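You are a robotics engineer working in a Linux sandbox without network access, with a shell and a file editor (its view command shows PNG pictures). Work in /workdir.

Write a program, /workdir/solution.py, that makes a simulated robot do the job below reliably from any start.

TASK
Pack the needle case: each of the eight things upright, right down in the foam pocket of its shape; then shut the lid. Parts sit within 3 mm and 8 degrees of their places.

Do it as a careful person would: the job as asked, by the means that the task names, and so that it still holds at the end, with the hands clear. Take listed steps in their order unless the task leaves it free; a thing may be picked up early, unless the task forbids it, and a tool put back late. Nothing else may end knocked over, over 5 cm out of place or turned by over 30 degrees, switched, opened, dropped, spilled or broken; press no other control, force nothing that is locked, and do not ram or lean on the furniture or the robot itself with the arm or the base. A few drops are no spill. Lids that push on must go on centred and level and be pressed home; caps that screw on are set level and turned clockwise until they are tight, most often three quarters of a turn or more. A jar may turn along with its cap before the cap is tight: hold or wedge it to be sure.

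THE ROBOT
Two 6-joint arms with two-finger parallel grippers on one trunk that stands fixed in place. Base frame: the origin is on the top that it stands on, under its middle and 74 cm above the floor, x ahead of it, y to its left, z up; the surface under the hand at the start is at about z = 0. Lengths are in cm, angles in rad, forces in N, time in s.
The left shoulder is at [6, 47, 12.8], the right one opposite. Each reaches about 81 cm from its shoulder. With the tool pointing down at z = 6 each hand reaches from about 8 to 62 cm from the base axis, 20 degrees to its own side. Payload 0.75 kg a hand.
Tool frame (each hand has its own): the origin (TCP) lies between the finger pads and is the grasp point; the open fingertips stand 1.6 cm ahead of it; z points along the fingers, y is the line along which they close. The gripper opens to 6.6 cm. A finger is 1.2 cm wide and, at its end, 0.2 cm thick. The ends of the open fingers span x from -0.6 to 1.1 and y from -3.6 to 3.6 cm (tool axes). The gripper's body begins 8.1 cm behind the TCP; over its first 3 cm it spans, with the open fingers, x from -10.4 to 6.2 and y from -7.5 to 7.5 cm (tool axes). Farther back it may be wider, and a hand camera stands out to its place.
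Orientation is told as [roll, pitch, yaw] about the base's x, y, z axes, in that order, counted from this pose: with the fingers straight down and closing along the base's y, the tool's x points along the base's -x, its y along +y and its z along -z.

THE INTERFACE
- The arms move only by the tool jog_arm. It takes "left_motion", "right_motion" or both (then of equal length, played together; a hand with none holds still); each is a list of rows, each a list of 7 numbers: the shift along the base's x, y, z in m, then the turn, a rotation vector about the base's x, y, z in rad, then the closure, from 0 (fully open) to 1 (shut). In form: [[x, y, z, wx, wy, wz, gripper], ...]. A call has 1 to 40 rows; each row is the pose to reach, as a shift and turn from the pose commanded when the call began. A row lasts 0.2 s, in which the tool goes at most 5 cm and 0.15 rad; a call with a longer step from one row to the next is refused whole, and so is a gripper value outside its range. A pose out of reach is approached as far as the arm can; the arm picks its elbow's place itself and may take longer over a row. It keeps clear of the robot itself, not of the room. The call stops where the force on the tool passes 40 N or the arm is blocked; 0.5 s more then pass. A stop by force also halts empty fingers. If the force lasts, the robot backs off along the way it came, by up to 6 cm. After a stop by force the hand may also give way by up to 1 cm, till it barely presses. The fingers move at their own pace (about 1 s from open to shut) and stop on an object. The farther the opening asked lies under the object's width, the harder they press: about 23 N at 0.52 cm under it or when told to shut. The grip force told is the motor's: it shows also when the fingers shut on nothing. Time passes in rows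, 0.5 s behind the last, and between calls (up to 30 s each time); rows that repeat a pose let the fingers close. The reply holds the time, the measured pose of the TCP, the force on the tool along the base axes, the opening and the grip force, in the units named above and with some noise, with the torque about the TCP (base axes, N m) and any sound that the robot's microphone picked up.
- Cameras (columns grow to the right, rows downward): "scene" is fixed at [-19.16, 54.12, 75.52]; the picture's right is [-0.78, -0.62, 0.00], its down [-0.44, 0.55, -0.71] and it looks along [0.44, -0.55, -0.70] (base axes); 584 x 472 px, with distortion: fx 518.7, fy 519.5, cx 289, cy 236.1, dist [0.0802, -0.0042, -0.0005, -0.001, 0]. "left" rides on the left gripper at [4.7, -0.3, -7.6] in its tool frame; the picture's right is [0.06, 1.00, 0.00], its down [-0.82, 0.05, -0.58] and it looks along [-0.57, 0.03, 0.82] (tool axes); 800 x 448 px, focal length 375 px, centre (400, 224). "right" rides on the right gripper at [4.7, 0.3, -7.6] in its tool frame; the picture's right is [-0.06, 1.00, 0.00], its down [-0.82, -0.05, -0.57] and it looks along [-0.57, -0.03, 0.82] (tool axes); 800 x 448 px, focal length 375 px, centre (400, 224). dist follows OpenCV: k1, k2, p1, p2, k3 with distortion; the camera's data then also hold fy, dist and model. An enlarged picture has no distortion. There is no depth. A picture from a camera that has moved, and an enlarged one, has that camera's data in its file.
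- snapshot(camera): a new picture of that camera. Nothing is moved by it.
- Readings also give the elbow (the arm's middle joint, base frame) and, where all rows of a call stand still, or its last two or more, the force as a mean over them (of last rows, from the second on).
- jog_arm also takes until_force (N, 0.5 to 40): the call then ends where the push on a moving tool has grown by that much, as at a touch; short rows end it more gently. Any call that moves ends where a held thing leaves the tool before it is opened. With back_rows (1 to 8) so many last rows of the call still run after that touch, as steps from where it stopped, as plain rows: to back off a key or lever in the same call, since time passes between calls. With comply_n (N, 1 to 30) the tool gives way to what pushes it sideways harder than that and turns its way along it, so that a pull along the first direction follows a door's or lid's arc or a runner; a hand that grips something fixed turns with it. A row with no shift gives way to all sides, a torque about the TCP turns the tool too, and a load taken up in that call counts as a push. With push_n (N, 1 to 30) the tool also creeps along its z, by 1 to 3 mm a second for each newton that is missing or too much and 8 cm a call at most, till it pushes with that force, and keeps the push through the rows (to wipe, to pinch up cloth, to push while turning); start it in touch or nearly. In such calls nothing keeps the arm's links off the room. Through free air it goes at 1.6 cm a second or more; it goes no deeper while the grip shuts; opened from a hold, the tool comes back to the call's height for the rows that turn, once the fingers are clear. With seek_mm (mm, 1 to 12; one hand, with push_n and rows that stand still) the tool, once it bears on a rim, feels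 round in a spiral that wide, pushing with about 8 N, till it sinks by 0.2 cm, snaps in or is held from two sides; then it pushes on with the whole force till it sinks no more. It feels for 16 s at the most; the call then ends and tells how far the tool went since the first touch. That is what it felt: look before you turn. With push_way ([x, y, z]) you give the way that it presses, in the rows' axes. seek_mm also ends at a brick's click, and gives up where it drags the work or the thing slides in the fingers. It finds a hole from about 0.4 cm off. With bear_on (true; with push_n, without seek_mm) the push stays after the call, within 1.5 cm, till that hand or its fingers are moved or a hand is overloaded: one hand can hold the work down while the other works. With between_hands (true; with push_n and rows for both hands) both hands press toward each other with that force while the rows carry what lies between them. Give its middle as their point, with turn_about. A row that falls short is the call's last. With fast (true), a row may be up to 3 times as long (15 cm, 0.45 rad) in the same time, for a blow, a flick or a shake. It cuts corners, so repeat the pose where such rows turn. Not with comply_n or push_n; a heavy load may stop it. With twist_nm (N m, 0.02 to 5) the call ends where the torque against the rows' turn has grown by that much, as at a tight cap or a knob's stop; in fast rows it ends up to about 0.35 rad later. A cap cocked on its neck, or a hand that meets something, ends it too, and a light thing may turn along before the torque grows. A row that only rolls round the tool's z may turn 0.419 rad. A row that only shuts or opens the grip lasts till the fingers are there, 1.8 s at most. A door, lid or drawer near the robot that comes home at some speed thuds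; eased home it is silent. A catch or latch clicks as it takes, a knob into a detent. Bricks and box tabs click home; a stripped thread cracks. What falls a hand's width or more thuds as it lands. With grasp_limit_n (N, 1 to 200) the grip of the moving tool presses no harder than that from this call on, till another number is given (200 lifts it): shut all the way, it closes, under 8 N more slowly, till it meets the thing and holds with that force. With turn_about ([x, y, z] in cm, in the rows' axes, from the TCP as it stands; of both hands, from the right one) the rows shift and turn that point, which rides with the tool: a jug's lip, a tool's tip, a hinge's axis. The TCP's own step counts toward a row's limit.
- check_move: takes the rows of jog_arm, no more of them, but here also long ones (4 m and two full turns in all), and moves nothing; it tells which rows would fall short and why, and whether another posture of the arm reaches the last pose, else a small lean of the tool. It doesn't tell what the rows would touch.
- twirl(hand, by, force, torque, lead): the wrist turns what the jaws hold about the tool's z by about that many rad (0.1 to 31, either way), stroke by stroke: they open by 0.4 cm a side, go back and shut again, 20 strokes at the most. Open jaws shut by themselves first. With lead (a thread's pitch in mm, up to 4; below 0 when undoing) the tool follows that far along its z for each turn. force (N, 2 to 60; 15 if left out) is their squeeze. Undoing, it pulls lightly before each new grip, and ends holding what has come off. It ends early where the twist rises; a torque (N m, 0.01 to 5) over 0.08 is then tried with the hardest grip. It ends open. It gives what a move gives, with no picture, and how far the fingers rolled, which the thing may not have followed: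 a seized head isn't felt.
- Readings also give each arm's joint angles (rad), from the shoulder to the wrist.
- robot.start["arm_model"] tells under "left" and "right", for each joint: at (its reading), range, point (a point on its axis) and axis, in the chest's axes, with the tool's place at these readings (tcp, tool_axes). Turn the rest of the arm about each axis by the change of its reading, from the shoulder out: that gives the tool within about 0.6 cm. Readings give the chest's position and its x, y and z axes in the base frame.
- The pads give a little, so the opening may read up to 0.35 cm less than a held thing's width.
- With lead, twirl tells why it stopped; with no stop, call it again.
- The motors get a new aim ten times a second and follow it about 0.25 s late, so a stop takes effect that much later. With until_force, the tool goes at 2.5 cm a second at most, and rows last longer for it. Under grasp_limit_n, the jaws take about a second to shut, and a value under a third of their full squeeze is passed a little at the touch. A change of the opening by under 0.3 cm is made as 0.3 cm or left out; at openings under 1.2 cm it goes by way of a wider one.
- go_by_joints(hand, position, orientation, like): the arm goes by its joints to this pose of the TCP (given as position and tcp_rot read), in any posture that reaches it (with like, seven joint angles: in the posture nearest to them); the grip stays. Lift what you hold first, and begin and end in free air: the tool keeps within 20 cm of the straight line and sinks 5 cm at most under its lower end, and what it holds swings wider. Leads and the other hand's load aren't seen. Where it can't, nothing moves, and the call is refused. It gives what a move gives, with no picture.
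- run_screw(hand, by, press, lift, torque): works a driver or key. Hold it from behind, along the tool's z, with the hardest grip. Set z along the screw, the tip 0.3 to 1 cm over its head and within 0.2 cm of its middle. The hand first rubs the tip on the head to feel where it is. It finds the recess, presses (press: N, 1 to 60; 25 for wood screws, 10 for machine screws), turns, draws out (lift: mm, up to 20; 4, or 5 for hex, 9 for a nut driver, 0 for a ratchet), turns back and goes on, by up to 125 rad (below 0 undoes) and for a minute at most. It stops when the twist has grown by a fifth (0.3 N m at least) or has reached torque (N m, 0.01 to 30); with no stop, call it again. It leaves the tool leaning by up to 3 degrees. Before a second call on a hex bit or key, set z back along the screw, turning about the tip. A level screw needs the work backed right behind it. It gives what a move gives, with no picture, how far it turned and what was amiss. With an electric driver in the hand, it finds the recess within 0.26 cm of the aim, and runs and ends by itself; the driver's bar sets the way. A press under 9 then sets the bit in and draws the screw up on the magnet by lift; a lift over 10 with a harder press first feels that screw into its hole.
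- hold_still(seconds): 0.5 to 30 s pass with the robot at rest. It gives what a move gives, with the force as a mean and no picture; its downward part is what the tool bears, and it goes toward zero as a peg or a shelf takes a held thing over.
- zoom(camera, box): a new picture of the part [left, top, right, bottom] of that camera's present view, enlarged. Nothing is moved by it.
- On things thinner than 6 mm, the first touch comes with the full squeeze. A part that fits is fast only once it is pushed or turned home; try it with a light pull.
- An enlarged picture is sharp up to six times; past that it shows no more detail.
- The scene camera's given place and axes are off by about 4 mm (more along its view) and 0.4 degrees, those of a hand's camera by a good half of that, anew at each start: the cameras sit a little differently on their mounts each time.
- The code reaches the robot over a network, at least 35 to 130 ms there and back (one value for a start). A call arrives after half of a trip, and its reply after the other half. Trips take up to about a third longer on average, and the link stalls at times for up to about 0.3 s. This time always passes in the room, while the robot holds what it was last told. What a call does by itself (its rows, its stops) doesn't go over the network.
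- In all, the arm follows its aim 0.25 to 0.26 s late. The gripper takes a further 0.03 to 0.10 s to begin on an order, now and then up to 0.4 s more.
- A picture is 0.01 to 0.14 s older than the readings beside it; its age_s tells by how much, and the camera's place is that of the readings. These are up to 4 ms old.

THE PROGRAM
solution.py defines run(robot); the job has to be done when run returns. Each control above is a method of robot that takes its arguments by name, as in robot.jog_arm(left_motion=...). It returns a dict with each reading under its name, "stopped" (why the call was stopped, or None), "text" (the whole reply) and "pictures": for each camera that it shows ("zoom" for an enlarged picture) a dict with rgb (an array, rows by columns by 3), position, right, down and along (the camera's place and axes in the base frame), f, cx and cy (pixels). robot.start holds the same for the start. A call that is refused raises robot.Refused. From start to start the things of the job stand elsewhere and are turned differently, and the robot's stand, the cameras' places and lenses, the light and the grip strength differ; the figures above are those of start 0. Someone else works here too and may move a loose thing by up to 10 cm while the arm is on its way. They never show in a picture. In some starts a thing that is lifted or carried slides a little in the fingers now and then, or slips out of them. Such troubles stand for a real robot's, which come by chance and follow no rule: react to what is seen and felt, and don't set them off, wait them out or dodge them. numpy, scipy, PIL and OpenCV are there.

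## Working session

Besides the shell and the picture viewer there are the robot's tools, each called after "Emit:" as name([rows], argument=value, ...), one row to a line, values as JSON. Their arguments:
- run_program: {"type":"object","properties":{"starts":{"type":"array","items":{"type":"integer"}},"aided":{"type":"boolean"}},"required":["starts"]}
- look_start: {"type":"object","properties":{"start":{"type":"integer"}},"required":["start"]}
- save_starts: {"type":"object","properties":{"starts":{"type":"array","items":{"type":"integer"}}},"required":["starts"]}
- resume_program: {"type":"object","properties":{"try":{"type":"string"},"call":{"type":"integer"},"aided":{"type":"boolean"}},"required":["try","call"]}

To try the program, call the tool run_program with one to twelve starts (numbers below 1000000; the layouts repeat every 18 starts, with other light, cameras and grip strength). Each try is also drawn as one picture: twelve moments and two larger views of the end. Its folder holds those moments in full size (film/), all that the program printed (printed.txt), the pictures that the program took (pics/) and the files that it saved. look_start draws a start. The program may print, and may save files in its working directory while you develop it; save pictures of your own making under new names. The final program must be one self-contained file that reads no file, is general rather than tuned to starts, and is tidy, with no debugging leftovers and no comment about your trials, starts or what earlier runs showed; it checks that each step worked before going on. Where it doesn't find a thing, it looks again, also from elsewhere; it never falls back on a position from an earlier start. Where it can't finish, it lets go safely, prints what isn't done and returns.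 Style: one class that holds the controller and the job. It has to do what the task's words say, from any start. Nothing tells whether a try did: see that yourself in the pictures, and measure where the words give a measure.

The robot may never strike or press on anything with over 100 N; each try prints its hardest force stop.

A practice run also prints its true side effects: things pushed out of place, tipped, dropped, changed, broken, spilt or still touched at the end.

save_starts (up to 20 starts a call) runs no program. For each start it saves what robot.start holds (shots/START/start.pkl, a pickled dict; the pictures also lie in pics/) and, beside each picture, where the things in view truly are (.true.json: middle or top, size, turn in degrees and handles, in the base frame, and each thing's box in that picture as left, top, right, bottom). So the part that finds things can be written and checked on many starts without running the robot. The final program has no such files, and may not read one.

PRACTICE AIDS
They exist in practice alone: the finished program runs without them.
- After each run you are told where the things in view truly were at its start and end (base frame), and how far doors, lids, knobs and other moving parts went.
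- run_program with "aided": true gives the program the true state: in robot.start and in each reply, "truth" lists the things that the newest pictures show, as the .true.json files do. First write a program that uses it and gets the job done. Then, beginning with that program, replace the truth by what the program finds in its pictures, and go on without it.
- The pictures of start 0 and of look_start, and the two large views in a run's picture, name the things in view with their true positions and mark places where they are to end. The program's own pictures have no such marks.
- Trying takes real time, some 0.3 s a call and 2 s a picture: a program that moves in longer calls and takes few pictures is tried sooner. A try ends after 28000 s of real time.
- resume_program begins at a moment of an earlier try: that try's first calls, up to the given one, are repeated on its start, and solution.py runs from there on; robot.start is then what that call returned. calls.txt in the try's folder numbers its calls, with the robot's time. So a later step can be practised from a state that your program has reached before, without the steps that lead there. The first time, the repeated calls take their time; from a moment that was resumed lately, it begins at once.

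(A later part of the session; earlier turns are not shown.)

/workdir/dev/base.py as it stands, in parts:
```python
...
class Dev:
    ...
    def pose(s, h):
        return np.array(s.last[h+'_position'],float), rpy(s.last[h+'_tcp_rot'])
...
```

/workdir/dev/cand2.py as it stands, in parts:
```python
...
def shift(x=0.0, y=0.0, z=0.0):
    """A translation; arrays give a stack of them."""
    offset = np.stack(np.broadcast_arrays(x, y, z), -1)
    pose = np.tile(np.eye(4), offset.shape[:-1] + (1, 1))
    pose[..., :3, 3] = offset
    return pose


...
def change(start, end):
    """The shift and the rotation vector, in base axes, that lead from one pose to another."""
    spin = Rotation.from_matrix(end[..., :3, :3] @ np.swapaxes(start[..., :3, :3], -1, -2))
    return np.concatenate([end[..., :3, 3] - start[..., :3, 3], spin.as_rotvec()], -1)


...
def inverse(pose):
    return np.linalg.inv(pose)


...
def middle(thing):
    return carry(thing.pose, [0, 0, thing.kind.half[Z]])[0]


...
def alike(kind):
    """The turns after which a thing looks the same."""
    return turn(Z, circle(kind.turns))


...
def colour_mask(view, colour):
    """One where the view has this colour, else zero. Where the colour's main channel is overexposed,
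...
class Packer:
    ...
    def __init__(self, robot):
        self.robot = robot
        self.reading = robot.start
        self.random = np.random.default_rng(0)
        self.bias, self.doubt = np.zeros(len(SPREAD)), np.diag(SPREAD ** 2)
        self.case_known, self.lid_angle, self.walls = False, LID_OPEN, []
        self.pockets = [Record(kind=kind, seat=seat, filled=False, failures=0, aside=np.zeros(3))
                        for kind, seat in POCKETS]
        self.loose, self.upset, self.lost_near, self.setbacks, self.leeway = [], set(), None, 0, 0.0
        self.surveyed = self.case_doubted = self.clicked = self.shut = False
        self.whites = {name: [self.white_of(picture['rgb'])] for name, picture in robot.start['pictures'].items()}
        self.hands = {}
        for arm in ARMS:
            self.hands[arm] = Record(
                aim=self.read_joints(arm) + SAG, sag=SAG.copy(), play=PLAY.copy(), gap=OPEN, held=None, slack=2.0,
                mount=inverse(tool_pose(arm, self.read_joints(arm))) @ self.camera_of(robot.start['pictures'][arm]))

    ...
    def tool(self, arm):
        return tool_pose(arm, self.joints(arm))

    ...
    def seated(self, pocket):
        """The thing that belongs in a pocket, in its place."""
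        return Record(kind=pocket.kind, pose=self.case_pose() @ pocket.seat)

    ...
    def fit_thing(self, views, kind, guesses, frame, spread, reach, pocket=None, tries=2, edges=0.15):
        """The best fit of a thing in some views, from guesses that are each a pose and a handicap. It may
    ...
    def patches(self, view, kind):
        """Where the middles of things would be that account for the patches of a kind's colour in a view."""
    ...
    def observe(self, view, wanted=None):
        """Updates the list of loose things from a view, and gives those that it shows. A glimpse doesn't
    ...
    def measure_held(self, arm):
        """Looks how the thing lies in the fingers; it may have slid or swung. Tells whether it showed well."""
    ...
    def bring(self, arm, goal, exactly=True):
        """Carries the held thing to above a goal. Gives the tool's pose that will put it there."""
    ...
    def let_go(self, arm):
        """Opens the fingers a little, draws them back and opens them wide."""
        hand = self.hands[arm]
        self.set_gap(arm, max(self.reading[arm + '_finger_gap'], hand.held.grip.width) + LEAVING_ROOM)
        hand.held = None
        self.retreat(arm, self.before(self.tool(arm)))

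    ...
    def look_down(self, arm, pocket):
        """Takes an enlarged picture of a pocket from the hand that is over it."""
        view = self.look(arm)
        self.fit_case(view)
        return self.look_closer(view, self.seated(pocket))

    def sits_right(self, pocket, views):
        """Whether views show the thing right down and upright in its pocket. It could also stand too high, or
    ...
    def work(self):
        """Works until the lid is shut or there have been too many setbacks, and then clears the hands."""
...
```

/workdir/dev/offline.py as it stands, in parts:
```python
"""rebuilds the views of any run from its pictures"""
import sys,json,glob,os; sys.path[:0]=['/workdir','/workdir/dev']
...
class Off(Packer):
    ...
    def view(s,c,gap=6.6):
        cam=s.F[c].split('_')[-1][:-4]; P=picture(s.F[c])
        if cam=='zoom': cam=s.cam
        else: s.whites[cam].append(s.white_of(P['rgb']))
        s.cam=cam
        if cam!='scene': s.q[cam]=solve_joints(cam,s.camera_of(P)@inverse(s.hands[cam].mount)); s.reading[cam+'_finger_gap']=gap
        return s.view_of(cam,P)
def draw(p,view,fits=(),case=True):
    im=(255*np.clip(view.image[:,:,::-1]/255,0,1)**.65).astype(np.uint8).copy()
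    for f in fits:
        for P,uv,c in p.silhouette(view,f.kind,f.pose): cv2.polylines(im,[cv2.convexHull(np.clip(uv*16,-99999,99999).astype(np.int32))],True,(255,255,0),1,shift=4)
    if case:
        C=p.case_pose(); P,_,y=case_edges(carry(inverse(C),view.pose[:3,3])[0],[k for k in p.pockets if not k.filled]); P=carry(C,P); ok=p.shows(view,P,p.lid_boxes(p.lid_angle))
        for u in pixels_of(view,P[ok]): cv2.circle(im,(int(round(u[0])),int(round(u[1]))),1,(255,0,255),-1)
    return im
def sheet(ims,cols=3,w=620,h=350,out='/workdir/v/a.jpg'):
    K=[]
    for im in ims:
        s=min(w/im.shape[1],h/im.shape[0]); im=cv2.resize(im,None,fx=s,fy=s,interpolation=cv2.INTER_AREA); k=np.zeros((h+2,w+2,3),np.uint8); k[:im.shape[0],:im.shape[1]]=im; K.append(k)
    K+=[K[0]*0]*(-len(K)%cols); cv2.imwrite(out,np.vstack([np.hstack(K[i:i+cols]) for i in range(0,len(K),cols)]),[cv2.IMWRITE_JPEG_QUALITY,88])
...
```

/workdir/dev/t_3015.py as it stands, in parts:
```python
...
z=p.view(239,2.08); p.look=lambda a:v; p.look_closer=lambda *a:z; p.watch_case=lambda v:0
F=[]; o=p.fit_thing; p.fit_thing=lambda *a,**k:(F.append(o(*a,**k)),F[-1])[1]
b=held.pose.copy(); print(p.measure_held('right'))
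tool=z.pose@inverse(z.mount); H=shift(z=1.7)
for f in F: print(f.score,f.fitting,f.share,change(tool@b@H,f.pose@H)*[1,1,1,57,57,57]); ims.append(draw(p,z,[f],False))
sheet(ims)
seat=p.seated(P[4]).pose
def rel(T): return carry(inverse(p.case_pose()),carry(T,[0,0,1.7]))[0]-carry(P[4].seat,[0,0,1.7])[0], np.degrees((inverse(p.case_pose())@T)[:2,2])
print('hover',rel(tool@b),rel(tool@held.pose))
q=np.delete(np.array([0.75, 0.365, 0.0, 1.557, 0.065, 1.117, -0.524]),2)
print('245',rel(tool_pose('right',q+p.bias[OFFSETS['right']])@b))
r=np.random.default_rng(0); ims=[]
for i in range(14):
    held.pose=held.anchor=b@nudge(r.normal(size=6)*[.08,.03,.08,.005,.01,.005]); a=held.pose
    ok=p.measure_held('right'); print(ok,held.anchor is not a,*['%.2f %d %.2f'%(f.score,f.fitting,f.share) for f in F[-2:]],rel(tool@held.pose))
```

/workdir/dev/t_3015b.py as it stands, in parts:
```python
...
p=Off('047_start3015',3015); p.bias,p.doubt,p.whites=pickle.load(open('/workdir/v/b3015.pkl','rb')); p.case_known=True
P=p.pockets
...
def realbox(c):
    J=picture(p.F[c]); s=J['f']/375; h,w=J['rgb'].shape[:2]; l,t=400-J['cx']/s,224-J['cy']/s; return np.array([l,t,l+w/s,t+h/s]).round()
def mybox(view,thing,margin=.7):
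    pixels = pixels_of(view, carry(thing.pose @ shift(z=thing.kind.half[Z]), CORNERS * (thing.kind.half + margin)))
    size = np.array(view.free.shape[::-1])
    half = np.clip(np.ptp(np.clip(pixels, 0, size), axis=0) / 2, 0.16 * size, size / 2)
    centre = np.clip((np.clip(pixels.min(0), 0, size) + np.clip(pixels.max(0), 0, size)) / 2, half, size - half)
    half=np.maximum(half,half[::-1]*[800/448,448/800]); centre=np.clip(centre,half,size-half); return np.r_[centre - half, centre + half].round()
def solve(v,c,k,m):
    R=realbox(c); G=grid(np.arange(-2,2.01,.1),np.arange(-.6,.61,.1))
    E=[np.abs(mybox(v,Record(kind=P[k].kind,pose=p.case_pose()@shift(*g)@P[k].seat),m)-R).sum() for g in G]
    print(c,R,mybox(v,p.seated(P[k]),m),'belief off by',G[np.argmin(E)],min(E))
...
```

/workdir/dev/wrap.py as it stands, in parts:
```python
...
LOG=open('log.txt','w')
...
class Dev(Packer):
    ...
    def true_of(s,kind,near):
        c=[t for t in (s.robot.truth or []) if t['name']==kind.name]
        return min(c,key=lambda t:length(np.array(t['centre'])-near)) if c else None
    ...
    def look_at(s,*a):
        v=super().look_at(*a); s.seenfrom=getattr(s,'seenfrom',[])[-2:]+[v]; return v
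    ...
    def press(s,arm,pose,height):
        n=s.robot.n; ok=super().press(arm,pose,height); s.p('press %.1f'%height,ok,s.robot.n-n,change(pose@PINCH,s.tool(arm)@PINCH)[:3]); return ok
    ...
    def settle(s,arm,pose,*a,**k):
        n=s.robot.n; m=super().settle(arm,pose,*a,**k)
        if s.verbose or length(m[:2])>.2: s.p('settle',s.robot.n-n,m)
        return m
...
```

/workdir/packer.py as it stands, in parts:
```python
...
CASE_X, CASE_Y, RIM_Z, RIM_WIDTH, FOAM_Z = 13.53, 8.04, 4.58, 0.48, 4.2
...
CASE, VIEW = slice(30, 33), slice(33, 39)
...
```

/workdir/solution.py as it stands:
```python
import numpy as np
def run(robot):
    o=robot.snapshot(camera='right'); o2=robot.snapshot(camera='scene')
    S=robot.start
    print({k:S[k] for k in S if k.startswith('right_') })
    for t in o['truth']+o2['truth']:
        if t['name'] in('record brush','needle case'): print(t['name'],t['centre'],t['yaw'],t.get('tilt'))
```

```bash
cd /workdir/dev && python3 - <<'E'
s=open('t_3015b.py').read()
s=s[:s.index('def solve')]+'''
v=p.view(228,3.8); tool=v.pose@inverse(v.mount); R=realbox(233); print(R)
E=sorted((np.abs(mybox(v,Record(kind=BRUSH,pose=tool@inverse(g.pose)@a))-R).sum(),i) for i,g in enumerate(BRUSH.grips) for a in alike(BRUSH)[:1])
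for e,i in E[:5]: print(e,inverse(BRUSH.grips[i].pose)[:3].ravel())
th=[t for t in p.observe(v) if t.kind is BRUSH][0]
z=p.view(233,2.08); tool=z.pose@inverse(z.mount)
fit=p.fit_thing([z],BRUSH,[(th.pose,0)],shift(*th.pose[:3,3]),[0.3, 0.3, 0.06, 0.008, 0.008, 0.04], 0.6); b=inverse(tool)@fit.pose; print('fit',b[:3].ravel())
st=tool@inverse(BRUSH.grips[E[0][1]].pose); print('standing vs fit',change(fit.pose@shift(z=1.7),st@shift(z=1.7))[:3])
f2=p.fit_thing([z],BRUSH,[(st,0)],shift(*st[:3,3]),[0.3, 0.3, 0.06, 0.008, 0.008, 0.04], 0.6); print(f2.score,f2.fitting,f2.share,change(fit.pose@shift(z=1.7),f2.pose@shift(z=1.7))[:3])
v=p.view(238,2.08); tool=v.pose@inverse(v.mount); R=realbox(239); print(R,mybox(v,Record(kind=BRUSH,pose=tool@b)))
for x in np.arange(-2,2.1,.25): print(x,mybox(v,Record(kind=BRUSH,pose=tool@b@shift(x))))
'''
open('t_3015c.py','w').write(s)
E
python3 t_3015c.py
```

```text
[ 63.   0. 655. 332.]
2.0 [-1.   -0.   -0.09  0.56  0.    1.    0.    0.    0.09 -0.   -1.    3.64]
8.0 [-0.5  -0.   -0.87  1.58  0.    1.    0.    0.    0.87  0.   -0.5   2.2 ]
8.0 [-1.    0.09 -0.    0.37 -0.    0.    1.   -1.7   0.09  1.   -0.    1.5 ]
8.0 [ 1.   -0.09  0.    0.37 -0.    0.    1.   -1.7  -0.09 -1.    0.    1.5 ]
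8.0 [-1.   -0.09 -0.    0.37  0.    0.   -1.    1.7   0.09 -1.   -0.    1.5 ]
fit [-1.    0.   -0.09  0.64  0.    1.   -0.01  0.03  0.09 -0.01 -1.    3.63]
standing vs fit [ 0.09  0.02 -0.01]
0.6402344703674316 48 0.48 [ 0.14  0.04 -0.04]
[ 64.   0. 656. 332.] [ 61.   0. 651. 331.]
-2.0 [ 73.   0. 590. 289.]
-1.75 [ 72.   0. 599. 295.]
-1.5 [ 71.   0. 608. 301.]
-1.25 [ 69.   0. 616. 306.]
-1.0 [ 68.   0. 623. 311.]
-0.75 [ 66.   0. 631. 316.]
-0.5 [ 64.   0. 638. 321.]
-0.25 [ 62.   0. 645. 326.]
0.0 [ 61.   0. 651. 331.]
0.25 [ 59.   0. 658. 335.]
0.5 [ 57.   0. 664. 340.]
0.75 [ 55.   0. 669. 344.]
1.0 [ 53.   0. 675. 348.]
1.25 [ 51.   0. 681. 352.]
1.5 [ 49.   0. 686. 356.]
1.75 [ 49.   1. 690. 360.]
2.0 [ 56.  12. 685. 364.]
```

```bash
cd /workdir/dev && python3 - <<'E'
s=open('t_3015b.py').read()
s=s[:s.index('def solve')]+'''
ims=[]
F=[]; o=p.fit_thing; p.fit_thing=lambda *a,**k:(F.append(o(*a,**k)),F[-1])[1]
v=p.view(228,3.8); print(p.patches(v,BRUSH))
th=[t for t in p.observe(v) if t.kind is BRUSH][0]; print([(middle(f),round(f.score,2),round(f.share,2),round(f.seen,2)) for f in F if f.kind is BRUSH]); ims.append(draw(p,v,[th],False))
im=v.image[:,:,::-1].clip(0,255).astype(np.uint8).copy(); im[colour_mask(v,'wood')>0]=(255,0,255); ims.append(im)
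z=p.view(233,2.08); tool=z.pose@inverse(z.mount)
fit=p.fit_thing([z],BRUSH,[(th.pose,0)],shift(*th.pose[:3,3]),[0.3, 0.3, 0.06, 0.008, 0.008, 0.04], 0.6); b=inverse(tool)@fit.pose; ims.append(draw(p,z,[fit],False))
im=z.image[:,:,::-1].clip(0,255).astype(np.uint8).copy(); im[colour_mask(z,'wood')>0]=(255,0,255); ims.append(im)
held=p.hands['right'].held=Record(kind=BRUSH,pose=b,anchor=b)
v=p.view(238,2.08); z=p.view(239,2.08); p.look=lambda a:v; p.look_closer=lambda *a:z; p.watch_case=lambda v:0
print(p.measure_held('right'),held.pose[:3].ravel())
for f in F[-2:]: print(f.score,f.fitting,f.share); ims.append(draw(p,z,[f],False))
p.hands['right'].held=None
for cs,gap in (((251,),2.1),((255,),3),((260,264),6.6),((310,),6.6)):
    V=[]
    for c in cs: P[0].filled=c>285; P[4].filled=c>252; p.view(c,gap); V.append(p.view(c+1,gap))
    print(cs,p.sits_right(P[4],V),F[-1].score,F[-1].share,F[-1].fitting,change(p.seated(P[4]).pose,F[-1].pose)); ims+=[draw(p,z,F[-1:],False) for z in V]
sheet(ims)
'''
open('t_3015d.py','w').write(s)
E
python3 t_3015d.py
```

```text
[array([ 11.48, -25.59,   1.7 ])]
[(array([ 10.35, -25.98,   1.7 ]), np.float64(0.85), np.float64(0.74), np.float32(0.59))]
True [-1.    0.   -0.09  0.65  0.    1.   -0.01  0.04  0.09 -0.01 -1.    3.83]
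0.6650068759918213 54 0.5510204081632653
0.664126992225647 60 0.631578947368421
(251,) True 0.6703908443450928 0.42105263157894735 40 [ 0.   -0.01  0.16  0.01 -0.01  0.01]
(255,) False 0.7421365976333618 0.6 57 [ 0.01  0.02  0.52  0.05 -0.01 -0.03]
(260, 264) True 0.8092760741710663 0.24539877300613497 40 [-0.06  0.01  0.    0.01 -0.01  0.01]
(310,) True 0.9212452173233032 0.46464646464646464 46 [-0.02  0.04 -0.2   0.04 -0.03 -0.02]
```

View /workdir/v/a.jpg

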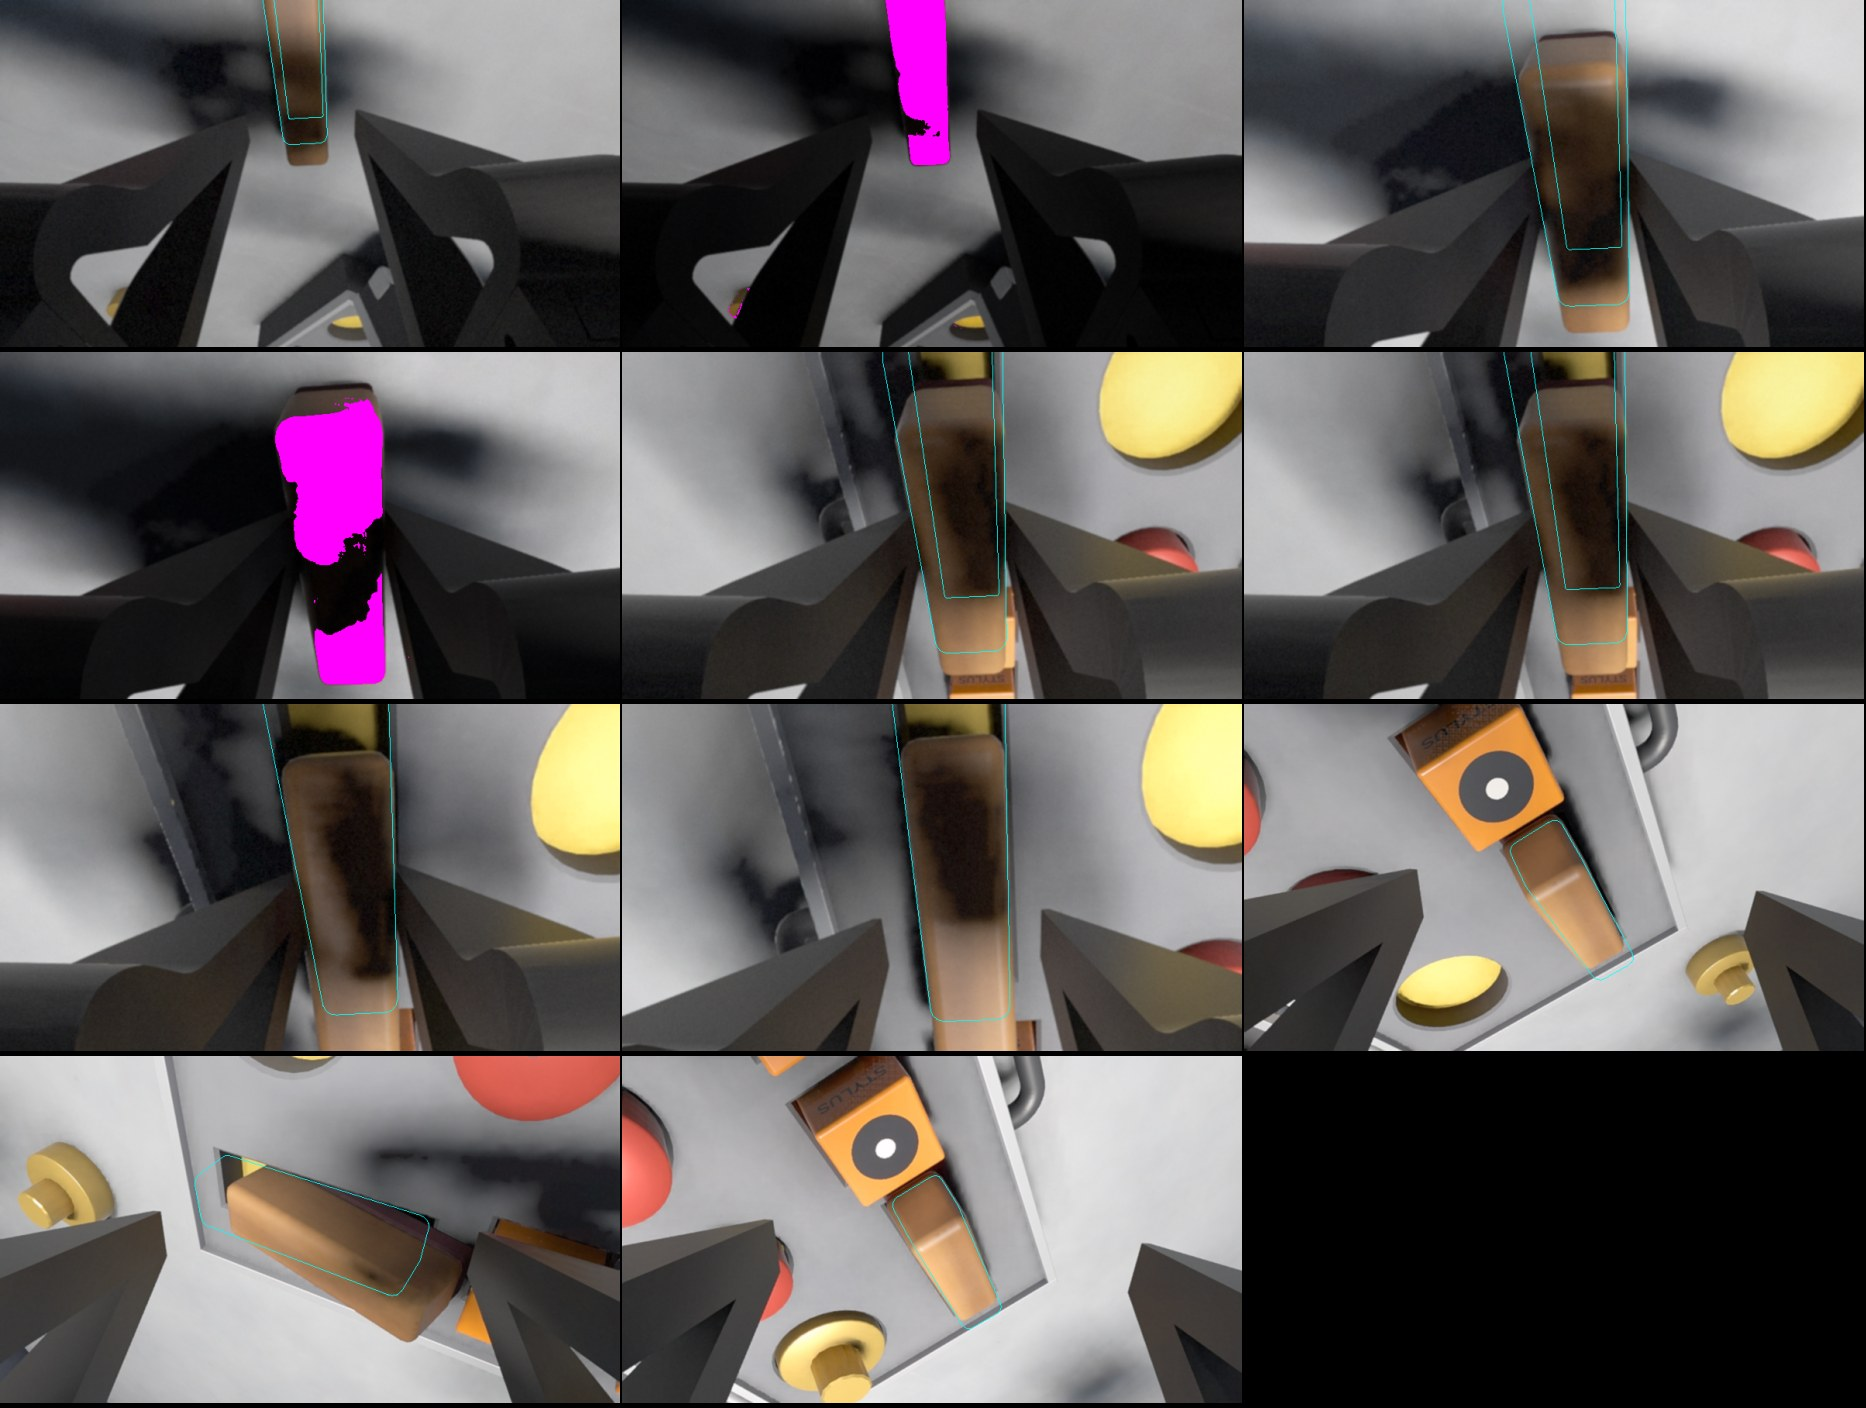

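```bash
cd /workdir && cat > dev/collect.py <<'E'
import sys,os; sys.path.insert(0,'/workdir/dev')
from wrap import *
class Col(Dev):
    """practice only: puts things badly on purpose and keeps the views"""
    pics=False; recs=None
    def state(s): 
        flat=lambda t:dict(kind=t.kind.name,pose=t.pose)
        return dict(bias=s.bias.copy(),filled=[k.filled for k in s.pockets],loose=[flat(t) for t in s.loose],case=s.robot.case)
    def keep(s,v): return dict(n=v.n,camera=v.camera,gap=v.gap,pose=v.pose.copy(),mount=v.mount.copy(),white=np.median(s.whites[v.camera],0))
    def fit_thing(s,views,kind,guesses,frame,*a,**k):
        f=super().fit_thing(views,kind,guesses,frame,*a,**k); who=sys._getframe(1).f_code.co_name
        if who=='take' or (who=='measure_held' and len(guesses)==1):
            s.recs.append(dict(s.state(),what=who,kind=kind.name,view=s.keep(views[0]),guess=guesses[0][0],frame=frame,fit=f.pose,truth=s.true_of(kind,middle(f))))
        return f
    def dump(s,*a,**k): pass
    def note(s,pocket,v,stage):
        s.recs.append(dict(s.state(),what='check',stage=stage,kind=pocket.kind.name,pocket=[k is pocket for k in s.pockets].index(True),view=s.keep(v),truth=s.true_of(pocket.kind,middle(s.seated(pocket)))))
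    def insert(s,arm,pocket):
        r=s.r; depth=FOAM_Z-pocket.seat[Z,3]; pose=s.bring(arm,s.seated(pocket)); e=np.zeros(3)
        if r.random()<(.6 if pocket.kind.turns==2 else .4):
            a=r.uniform(0,7); size=r.choice([r.uniform(.25,.6),r.uniform(.6,1.6)]); e=np.array([np.cos(a),np.sin(a),0])*min(size,1)
            if pocket.kind.turns==2: e=s.seated(pocket).pose[:3,:3]@[size*r.choice([-1,1]),r.normal()*.1,0]
        pose=shift(*e)@pose; s.settle(arm,shift(z=depth+.45)@pose,.05); s.doubt[CASE,CASE]+=np.diag([0.05,0.05,0.003])**2
        if s.press(arm,pose,depth-.6): s.press(arm,pose,0)
        if pocket.kind.turns==2: s.note(pocket,s.look_down(arm,pocket),'holding')
        s.let_go(arm); pocket.filled=True
        s.note(pocket,s.look_down(arm,pocket),'down'); V=[]
        for i in range(4 if pocket.kind.turns==2 else 2):
            V.append(s.look_at(s.seated(pocket),V[-1:] if i%2 else [])); s.note(pocket,V[-1],'at%d'%i)
    def shut_lid(s):
        for pocket in s.pockets: s.note(pocket,s.look_at(s.seated(pocket)),'final')
        s.shut=True
def run(robot):
    d=Col(robot); d.recs=[]; d.r=np.random.default_rng(int(robot.start['pictures']['scene']['rgb'].sum()))
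    try: d.work()
    except Exception: traceback.print_exc(file=LOG); print(traceback.format_exc()[-400:])
    print('END',sum(k.filled for k in d.pockets),'setbacks',d.setbacks,len(d.recs))
    pickle.dump(dict(recs=d.recs,mounts={a:h.mount for a,h in d.hands.items()}),open('recs.pkl','wb'))
E
cp dev/collect.py solution.py
```

```text
(no output)
```

Emit:
run_program(starts=[2100,2101,2102,2103,2104,2105,2106,2107,2108,2109,2110,3015], aided=true)

```text
start 2100: the program ran to its end; ended at 1080 s after 473 calls; force stops 0; side effects: none; picture: runs/052_start2100/film.png
truly, at the start (base frame, cm): needle case middle [24.3, 0.2, 2.3], turned 1.0 degrees; record weight middle [20.6, -29.6, 2.0], turned -54.0 degrees; record centre middle [44.3, 3.9, 1.3], turned 145.0 degrees; record centre middle [34.0, -26.6, 1.3], turned -153.0 degrees; stylus cleaner bottle middle [52.5, 10.3, 2.8], turned -71.0 degrees; record brush middle [15.4, -16.3, 1.7], turned 166.0 degrees; stylus box middle [17.7, 23.2, 1.7], turned -151.0 degrees; stylus box middle [34.9, -32.9, 1.7], turned 108.0 degrees; music drive middle [28.0, 26.5, 2.2], turned 172.0 degrees; needle case lid middle [24.0, 15.4, 11.6], turned to 110.0 degrees (shut 0.0, open 110.0)
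truly, at the end (base frame, cm): needle case middle [24.3, 0.2, 2.3], turned 1.0 degrees; record weight middle [15.3, 5.0, 4.8], turned -59.0 degrees; record centre middle [22.2, 5.2, 4.5], turned 79.0 degrees; record centre middle [28.3, 5.2, 4.5], turned -177.0 degrees; stylus cleaner bottle middle [34.0, 5.7, 4.0], turned -27.0 degrees; record brush middle [17.2, -2.2, 5.1], turned -179.0 degrees; stylus box middle [24.8, -1.9, 4.3], turned 1.0 degrees; stylus box middle [29.8, -1.7, 4.3], turned -179.0 degrees; music drive middle [34.6, -1.3, 4.0], turned -179.0 degrees; needle case lid middle [24.0, 15.4, 11.6], turned to 110.0 degrees (shut 0.0, open 110.0)
truly, parts that move: needle case lid turns from 0 (shut) to 110 (open) degrees: 110 at the start, 110 to 110 on the way, 110 at the end
END 8 setbacks 1 57

start 2101: the program ran to its end; ended at 1168 s after 493 calls; force stops 0; side effects: none; picture: runs/052_start2101/film.png
truly, at the start (base frame, cm): needle case middle [26.2, -3.0, 2.3], turned -166.0 degrees; record weight middle [16.1, -23.1, 2.0], turned -68.0 degrees; record centre middle [28.5, 17.2, 1.3], turned -33.0 degrees; record centre middle [19.2, -46.0, 1.3], turned -173.0 degrees; stylus cleaner bottle middle [44.5, 29.9, 2.8], turned -99.0 degrees; stylus box middle [26.5, 29.2, 1.7], turned 125.0 degrees; stylus box middle [45.7, -9.1, 1.7], turned -73.0 degrees; music drive middle [15.8, 14.1, 2.2], turned -141.0 degrees; needle case lid middle [29.9, -17.7, 11.6], turned to 110.0 degrees (shut 0.0, open 110.0)
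truly, at the end (base frame, cm): needle case middle [26.4, -4.3, 2.3], turned -166.0 degrees; record weight middle [36.3, -6.8, 4.8], turned -95.0 degrees; record centre middle [29.5, -8.7, 4.5], turned 119.0 degrees; record centre middle [24.5, -9.4, 5.5], turned -38.0 degrees; stylus cleaner bottle middle [18.1, -11.7, 4.0], turned -61.0 degrees; record brush middle [32.4, -0.5, 5.1], turned 13.0 degrees; stylus box middle [25.5, -2.4, 4.3], turned -166.0 degrees; stylus box middle [20.7, -3.5, 4.3], turned -77.0 degrees; music drive middle [15.9, -4.9, 4.0], turned -167.0 degrees; needle case lid middle [30.0, -19.0, 11.6], turned to 110.0 degrees (shut 0.0, open 110.0)
truly, parts that move: needle case lid turns from 0 (shut) to 110 (open) degrees: 110 at the start, 110 to 110 on the way, 110 at the end
END 8 setbacks 2 58

start 2102: the program ran to its end; ended at 956 s after 448 calls; force stops 0; side effects: none; picture: runs/052_start2102/film.png
truly, at the start (base frame, cm): needle case middle [49.9, -2.8, 2.3], turned 5.0 degrees; record weight middle [62.9, -27.4, 2.0], turned -80.0 degrees; record centre middle [49.0, 29.1, 1.3], turned 38.0 degrees; record centre middle [28.6, -31.6, 1.3], turned 20.0 degrees; stylus cleaner bottle middle [31.9, 21.0, 2.8], turned -40.0 degrees; record brush middle [35.3, -28.0, 1.7], turned -77.0 degrees; stylus box middle [46.3, 16.1, 1.7], turned -173.0 degrees; stylus box middle [28.4, -11.8, 1.7], turned -10.0 degrees; music drive middle [23.6, 25.4, 2.2], turned -175.0 degrees; needle case lid middle [48.5, 12.3, 11.6], turned to 110.0 degrees (shut 0.0, open 110.0)
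truly, at the end (base frame, cm): needle case middle [49.9, -2.8, 2.3], turned 5.0 degrees; record weight middle [40.5, 1.2, 4.8], turned -1.0 degrees; record centre middle [47.5, 1.9, 4.5], turned 42.0 degrees; record centre middle [53.6, 2.4, 5.1], turned -15.0 degrees; stylus cleaner bottle middle [59.3, 4.5, 7.0], turned -51.0 degrees; record brush middle [43.9, -5.6, 5.2], turned 5.0 degrees; stylus box middle [50.6, -4.7, 4.3], turned 95.0 degrees; stylus box middle [55.5, -4.3, 4.3], turned -175.0 degrees; music drive middle [60.4, -3.5, 4.0], turned -175.0 degrees; needle case lid middle [48.5, 12.3, 11.6], turned to 110.0 degrees (shut 0.0, open 110.0)
truly, parts that move: needle case lid turns from 0 (shut) to 110 (open) degrees: 110 at the start, 110 to 110 on the way, 110 at the end
END 8 setbacks 0 58

start 2103: the program ran to its end; ended at 980 s after 429 calls; force stops 0; side effects: none; picture: runs/052_start2103/film.png
truly, at the start (base frame, cm): needle case middle [36.9, -6.8, 2.3], turned 16.0 degrees; record weight middle [40.2, -37.6, 2.0], turned 64.0 degrees; record centre middle [36.3, 23.8, 1.3], turned -7.0 degrees; record centre middle [7.6, -28.6, 1.3], turned 36.0 degrees; stylus cleaner bottle middle [46.2, 32.2, 2.8], turned -146.0 degrees; record brush middle [45.9, -25.5, 1.7], turned 65.0 degrees; stylus box middle [27.8, 15.5, 1.7], turned 168.0 degrees; stylus box middle [22.1, -34.2, 1.7], turned -130.0 degrees; music drive middle [14.8, 16.2, 2.2], turned 107.0 degrees; needle case lid middle [32.8, 7.8, 11.6], turned to 110.0 degrees (shut 0.0, open 110.0)
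truly, at the end (base frame, cm): needle case middle [36.9, -6.7, 2.3], turned 16.0 degrees; record weight middle [26.9, -4.4, 4.8], turned 25.0 degrees; record centre middle [33.7, -2.6, 4.5], turned -55.0 degrees; record centre middle [39.7, -0.8, 4.5], turned 123.0 degrees; stylus cleaner bottle middle [45.0, 1.1, 4.0], turned -53.0 degrees; record brush middle [30.5, -11.0, 4.3], turned 16.0 degrees; stylus box middle [38.0, -8.7, 4.3], turned 106.0 degrees; stylus box middle [42.7, -7.2, 4.3], turned -164.0 degrees; music drive middle [47.3, -5.5, 4.0], turned 16.0 degrees; needle case lid middle [32.8, 7.9, 11.6], turned to 110.0 degrees (shut 0.0, open 110.0)
truly, parts that move: needle case lid turns from 0 (shut) to 110 (open) degrees: 110 at the start, 110 to 110 on the way, 110 at the end
END 8 setbacks 0 54

start 2104: the program ran to its end; ended at 940 s after 424 calls; force stops 0; side effects: none; picture: runs/052_start2104/film.png
truly, at the start (base frame, cm): needle case middle [39.1, 5.0, 2.3], turned -167.0 degrees; record weight middle [50.6, -20.3, 2.0], turned 140.0 degrees; record centre middle [36.4, 23.8, 1.3], turned -70.0 degrees; record centre middle [13.5, -22.3, 1.3], turned -77.0 degrees; stylus cleaner bottle middle [21.4, 24.1, 2.8], turned 48.0 degrees; record brush middle [19.7, -11.1, 1.7], turned -108.0 degrees; stylus box middle [20.8, 33.7, 1.7], turned 143.0 degrees; stylus box middle [27.7, -17.8, 1.7], turned -123.0 degrees; music drive middle [21.1, 16.0, 2.2], turned 0.0 degrees; needle case lid middle [42.4, -9.8, 11.6], turned to 110.0 degrees (shut 0.0, open 110.0)
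truly, at the end (base frame, cm): needle case middle [39.1, 5.0, 2.3], turned -167.0 degrees; record weight middle [48.9, 2.2, 4.8], turned 49.0 degrees; record centre middle [42.1, 0.7, 4.5], turned -85.0 degrees; record centre middle [36.0, -0.6, 4.5], turned -74.0 degrees; stylus cleaner bottle middle [30.7, -2.2, 4.0], turned 24.0 degrees; record brush middle [45.9, 8.8, 4.3], turned 13.0 degrees; stylus box middle [38.1, 7.0, 4.9], turned -167.0 degrees; stylus box middle [33.4, 6.0, 4.3], turned 103.0 degrees; music drive middle [28.6, 4.4, 4.0], turned 13.0 degrees; needle case lid middle [42.4, -9.8, 11.6], turned to 110.0 degrees (shut 0.0, open 110.0)
truly, parts that move: needle case lid turns from 0 (shut) to 110 (open) degrees: 110 at the start, 110 to 110 on the way, 110 at the end
END 8 setbacks 0 54

start 2105: the program ran to its end; ended at 931 s after 418 calls; force stops 0; side effects: none; picture: runs/052_start2105/film.png
truly, at the start (base frame, cm): needle case middle [47.1, -2.3, 2.3], turned -25.0 degrees; record weight middle [22.6, -29.4, 2.0], turned 121.0 degrees; record centre middle [37.3, 35.3, 1.3], turned -146.0 degrees; record centre middle [25.7, -47.3, 1.3], turned 50.0 degrees; stylus cleaner bottle middle [19.6, 4.3, 2.8], turned 27.0 degrees; record brush middle [49.8, -40.2, 1.7], turned 63.0 degrees; stylus box middle [30.8, 20.3, 1.7], turned 130.0 degrees; stylus box middle [36.2, -28.8, 1.7], turned 163.0 degrees; music drive middle [18.5, -10.1, 2.2], turned 69.0 degrees; needle case lid middle [53.5, 11.5, 11.6], turned to 110.0 degrees (shut 0.0, open 110.0)
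truly, at the end (base frame, cm): needle case middle [47.1, -2.3, 2.3], turned -25.0 degrees; record weight middle [40.9, 5.9, 4.8], turned 77.0 degrees; record centre middle [47.3, 3.0, 4.5], turned -24.0 degrees; record centre middle [53.0, 0.5, 4.5], turned -19.0 degrees; stylus cleaner bottle middle [58.3, -1.6, 4.0], turned -67.0 degrees; record brush middle [40.1, -1.6, 5.1], turned -23.0 degrees; stylus box middle [46.5, -3.5, 5.9], turned 65.0 degrees; stylus box middle [51.9, -6.0, 5.9], turned -115.0 degrees; music drive middle [55.9, -8.2, 4.0], turned -25.0 degrees; needle case lid middle [53.5, 11.5, 11.6], turned to 110.0 degrees (shut 0.0, open 110.0)
truly, parts that move: needle case lid turns from 0 (shut) to 110 (open) degrees: 110 at the start, 110 to 110 on the way, 110 at the end
END 8 setbacks 0 54

start 2106: the program ran to its end; ended at 997 s after 451 calls; force stops 0; side effects: none; picture: runs/052_start2106/film.png
truly, at the start (base frame, cm): needle case middle [28.6, 2.3, 2.3], turned 8.0 degrees; record weight middle [27.2, -27.0, 2.0], turned -143.0 degrees; record centre middle [13.9, 31.0, 1.3], turned 77.0 degrees; record centre middle [52.8, -32.4, 1.3], turned 29.0 degrees; stylus cleaner bottle middle [10.1, 17.2, 2.8], turned -143.0 degrees; record brush middle [12.3, -16.1, 1.7], turned -110.0 degrees; stylus box middle [20.6, 26.5, 1.7], turned 18.0 degrees; stylus box middle [27.5, -46.2, 1.7], turned -157.0 degrees; music drive middle [9.6, 3.6, 2.2], turned 170.0 degrees; needle case lid middle [26.5, 17.3, 11.6], turned to 110.0 degrees (shut 0.0, open 110.0)
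truly, at the end (base frame, cm): needle case middle [28.6, 2.3, 2.3], turned 8.0 degrees; record weight middle [19.1, 5.9, 4.8], turned -99.0 degrees; record centre middle [26.0, 6.8, 4.5], turned 79.0 degrees; record centre middle [32.0, 7.8, 4.5], turned 23.0 degrees; stylus cleaner bottle middle [37.6, 8.7, 4.0], turned -102.0 degrees; record brush middle [21.6, -1.0, 4.3], turned -172.0 degrees; stylus box middle [29.4, 0.2, 4.3], turned 98.0 degrees; stylus box middle [34.3, 1.1, 4.3], turned -82.0 degrees; music drive middle [38.9, 2.4, 5.2], turned -172.0 degrees; needle case lid middle [26.5, 17.3, 11.6], turned to 110.0 degrees (shut 0.0, open 110.0)
truly, parts that move: needle case lid turns from 0 (shut) to 110 (open) degrees: 110 at the start, 109.1 to 110 on the way, 110 at the end
END 8 setbacks 1 55

start 2107: the program ran to its end; ended at 959 s after 425 calls; force stops 0; side effects: none; picture: runs/052_start2107/film.png
truly, at the start (base frame, cm): needle case middle [33.1, -2.3, 2.3], turned -89.0 degrees; record weight middle [27.2, -22.3, 2.0], turned 57.0 degrees; record centre middle [35.4, 35.5, 1.3], turned 64.0 degrees; stylus cleaner bottle middle [18.7, 14.4, 2.8], turned 115.0 degrees; record brush middle [47.6, -24.0, 1.7], turned 16.0 degrees; stylus box middle [58.0, 18.2, 1.7], turned 25.0 degrees; stylus box middle [45.8, -38.9, 1.7], turned -32.0 degrees; music drive middle [50.6, 7.9, 2.2], turned -178.0 degrees; needle case lid middle [48.3, -1.9, 11.6], turned to 110.0 degrees (shut 0.0, open 110.0)
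truly, at the end (base frame, cm): needle case middle [33.1, -2.3, 2.3], turned -89.0 degrees; record weight middle [37.8, 6.9, 4.8], turned 89.0 degrees; record centre middle [38.0, -0.2, 4.5], turned 61.0 degrees; record centre middle [38.1, -6.4, 4.5], turned 71.0 degrees; stylus cleaner bottle middle [39.4, -10.8, 7.0], turned 113.0 degrees; record brush middle [30.6, 5.0, 4.3], turned 91.0 degrees; stylus box middle [31.2, -7.7, 4.3], turned 1.0 degrees; stylus box middle [31.1, -2.7, 4.3], turned 2.0 degrees; music drive middle [33.2, -12.0, 6.4], turned -89.0 degrees
truly, parts that move: needle case lid turns from 0 (shut) to 110 (open) degrees: 110 at the start, 110 to 110 on the way, 110 at the end
END 8 setbacks 0 56

start 2108: the program ran to its end; ended at 1029 s after 428 calls; force stops 0; side effects: none; picture: runs/052_start2108/film.png
truly, at the start (base frame, cm): needle case middle [32.9, -1.3, 2.3], turned 132.0 degrees; record centre middle [30.7, 38.4, 1.3], turned 28.0 degrees; record centre middle [2.1, -21.3, 1.3], turned 156.0 degrees; stylus cleaner bottle middle [29.7, 19.3, 2.8], turned 121.0 degrees; record brush middle [44.2, -35.2, 1.7], turned -60.0 degrees; stylus box middle [51.0, 19.1, 1.7], turned -87.0 degrees; stylus box middle [34.4, -32.4, 1.7], turned -166.0 degrees; music drive middle [12.9, 18.2, 2.2], turned 36.0 degrees; needle case lid middle [21.7, -11.5, 11.6], turned to 110.0 degrees (shut 0.0, open 110.0)
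truly, at the end (base frame, cm): needle case middle [32.9, -1.3, 2.3], turned 132.0 degrees; record weight middle [35.3, -11.2, 4.8], turned -55.0 degrees; record centre middle [26.5, -1.6, 4.5], turned 37.0 degrees; record centre middle [30.7, -6.1, 4.5], turned 174.0 degrees; stylus cleaner bottle middle [20.5, 3.1, 5.4], turned 68.0 degrees; record brush middle [39.7, -5.5, 5.1], turned -49.0 degrees; stylus box middle [30.9, 4.0, 4.3], turned -138.0 degrees; stylus box middle [34.1, -0.5, 5.9], turned -138.0 degrees; music drive middle [27.4, 7.5, 5.1], turned -49.0 degrees; needle case lid middle [21.7, -11.5, 11.6], turned to 110.0 degrees (shut 0.0, open 110.0)
truly, parts that move: needle case lid turns from 0 (shut) to 110 (open) degrees: 110 at the start, 110 to 110 on the way, 110 at the end
END 8 setbacks 1 54

start 2109: the program ran to its end; ended at 1180 s after 490 calls; force stops 0; side effects: none; picture: runs/052_start2109/film.png
truly, at the start (base frame, cm): needle case middle [36.1, 4.5, 2.3], turned 119.0 degrees; record weight middle [38.3, -27.3, 2.0], turned 141.0 degrees; record centre middle [11.5, 1.2, 1.3], turned 60.0 degrees; record centre middle [17.1, -14.9, 1.3], turned 142.0 degrees; stylus cleaner bottle middle [26.5, 37.1, 2.8], turned -115.0 degrees; record brush middle [28.6, -24.4, 1.7], turned 53.0 degrees; stylus box middle [47.8, 28.6, 1.7], turned 67.0 degrees; stylus box middle [47.3, -16.9, 1.7], turned 85.0 degrees; music drive middle [12.9, 10.1, 2.2], turned -142.0 degrees
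truly, at the end (base frame, cm): needle case middle [36.2, 4.5, 2.3], turned 119.0 degrees; record weight middle [36.2, -5.7, 4.8], turned 149.0 degrees; record centre middle [29.9, 5.9, 4.5], turned -90.0 degrees; record centre middle [32.8, 0.3, 4.5], turned 0.0 degrees; stylus cleaner bottle middle [26.9, 10.6, 4.0], turned -117.0 degrees; record brush middle [41.7, -0.8, 4.3], turned 118.0 degrees; stylus box middle [37.8, 5.8, 4.3], turned 29.0 degrees; stylus box middle [35.1, 10.1, 4.9], turned 30.0 degrees; music drive middle [32.7, 14.5, 4.0], turned 119.0 degrees; needle case lid middle [22.9, -2.8, 11.6], turned to 110.0 degrees (shut 0.0, open 110.0)
truly, parts that move: needle case lid turns from 0 (shut) to 110 (open) degrees: 110 at the start, 110 to 110 on the way, 110 at the end
END 8 setbacks 3 56

start 2110: the program ran to its end; ended at 1046 s after 454 calls; force stops 0; side effects: none; picture: runs/052_start2110/film.png
truly, at the start (base frame, cm): needle case middle [22.9, -1.2, 2.3], turned -158.0 degrees; record weight middle [40.1, -42.3, 2.0], turned -163.0 degrees; record centre middle [38.9, 20.9, 1.3], turned -167.0 degrees; record centre middle [28.0, -45.1, 1.3], turned -135.0 degrees; stylus cleaner bottle middle [23.8, 37.8, 2.8], turned -161.0 degrees; record brush middle [49.3, -9.8, 1.7], turned 84.0 degrees; stylus box middle [44.7, 32.5, 1.7], turned -119.0 degrees; stylus box middle [44.8, -26.4, 1.7], turned -36.0 degrees; music drive middle [50.7, 23.2, 2.2], turned 139.0 degrees; needle case lid middle [28.7, -15.3, 11.6], turned to 110.0 degrees (shut 0.0, open 110.0)
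truly, at the end (base frame, cm): needle case middle [22.9, -1.2, 2.3], turned -158.0 degrees; record weight middle [33.2, -2.4, 4.8], turned -170.0 degrees; record centre middle [26.7, -5.0, 4.5], turned -161.0 degrees; record centre middle [20.9, -7.5, 4.5], turned 109.0 degrees; stylus cleaner bottle middle [15.9, -9.8, 4.0], turned -171.0 degrees; record brush middle [29.0, 3.8, 4.3], turned 22.0 degrees; stylus box middle [21.9, 0.5, 4.3], turned -158.0 degrees; stylus box middle [17.2, -1.3, 4.3], turned 22.0 degrees; music drive middle [12.7, -3.3, 5.1], turned -158.0 degrees; needle case lid middle [28.7, -15.3, 11.6], turned to 110.0 degrees (shut 0.0, open 110.0)
truly, parts that move: needle case lid turns from 0 (shut) to 110 (open) degrees: 110 at the start, 110 to 110 on the way, 110 at the end
END 8 setbacks 2 55

start 3015: the program ran to its end; ended at 968 s after 429 calls; force stops 0; side effects: none; picture: runs/052_start3015/film.png
truly, at the start (base frame, cm): needle case middle [39.2, -7.3, 2.3], turned 74.0 degrees; record weight middle [41.0, -35.0, 2.0], turned 73.0 degrees; record centre middle [12.1, -35.0, 1.3], turned 97.0 degrees; stylus cleaner bottle middle [42.2, 16.8, 2.8], turned -131.0 degrees; record brush middle [12.3, -25.5, 1.7], turned -159.0 degrees; stylus box middle [16.4, 6.9, 1.7], turned -48.0 degrees; stylus box middle [27.1, -39.7, 1.7], turned 133.0 degrees; music drive middle [30.6, 17.0, 2.2], turned 71.0 degrees; needle case lid middle [24.6, -3.1, 11.6], turned to 110.0 degrees (shut 0.0, open 110.0)
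truly, at the end (base frame, cm): needle case middle [39.1, -7.3, 2.3], turned 74.0 degrees; record weight middle [32.0, -14.6, 4.8], turned 26.0 degrees; record centre middle [35.5, -1.9, 4.5], turned -145.0 degrees; record centre middle [33.8, -7.9, 4.5], turned -179.0 degrees; stylus cleaner bottle middle [36.8, 3.5, 4.0], turned -135.0 degrees; record brush middle [39.2, -15.2, 5.1], turned 73.0 degrees; stylus box middle [41.3, -7.5, 4.3], turned -16.0 degrees; stylus box middle [43.7, -2.3, 5.9], turned -106.0 degrees; music drive middle [43.7, 2.2, 4.0], turned 74.0 degrees; needle case lid middle [24.5, -3.2, 11.6], turned to 110.0 degrees (shut 0.0, open 110.0)
truly, parts that move: needle case lid turns from 0 (shut) to 110 (open) degrees: 110 at the start, 110 to 110 on the way, 110 at the end
END 8 setbacks 1 55
```

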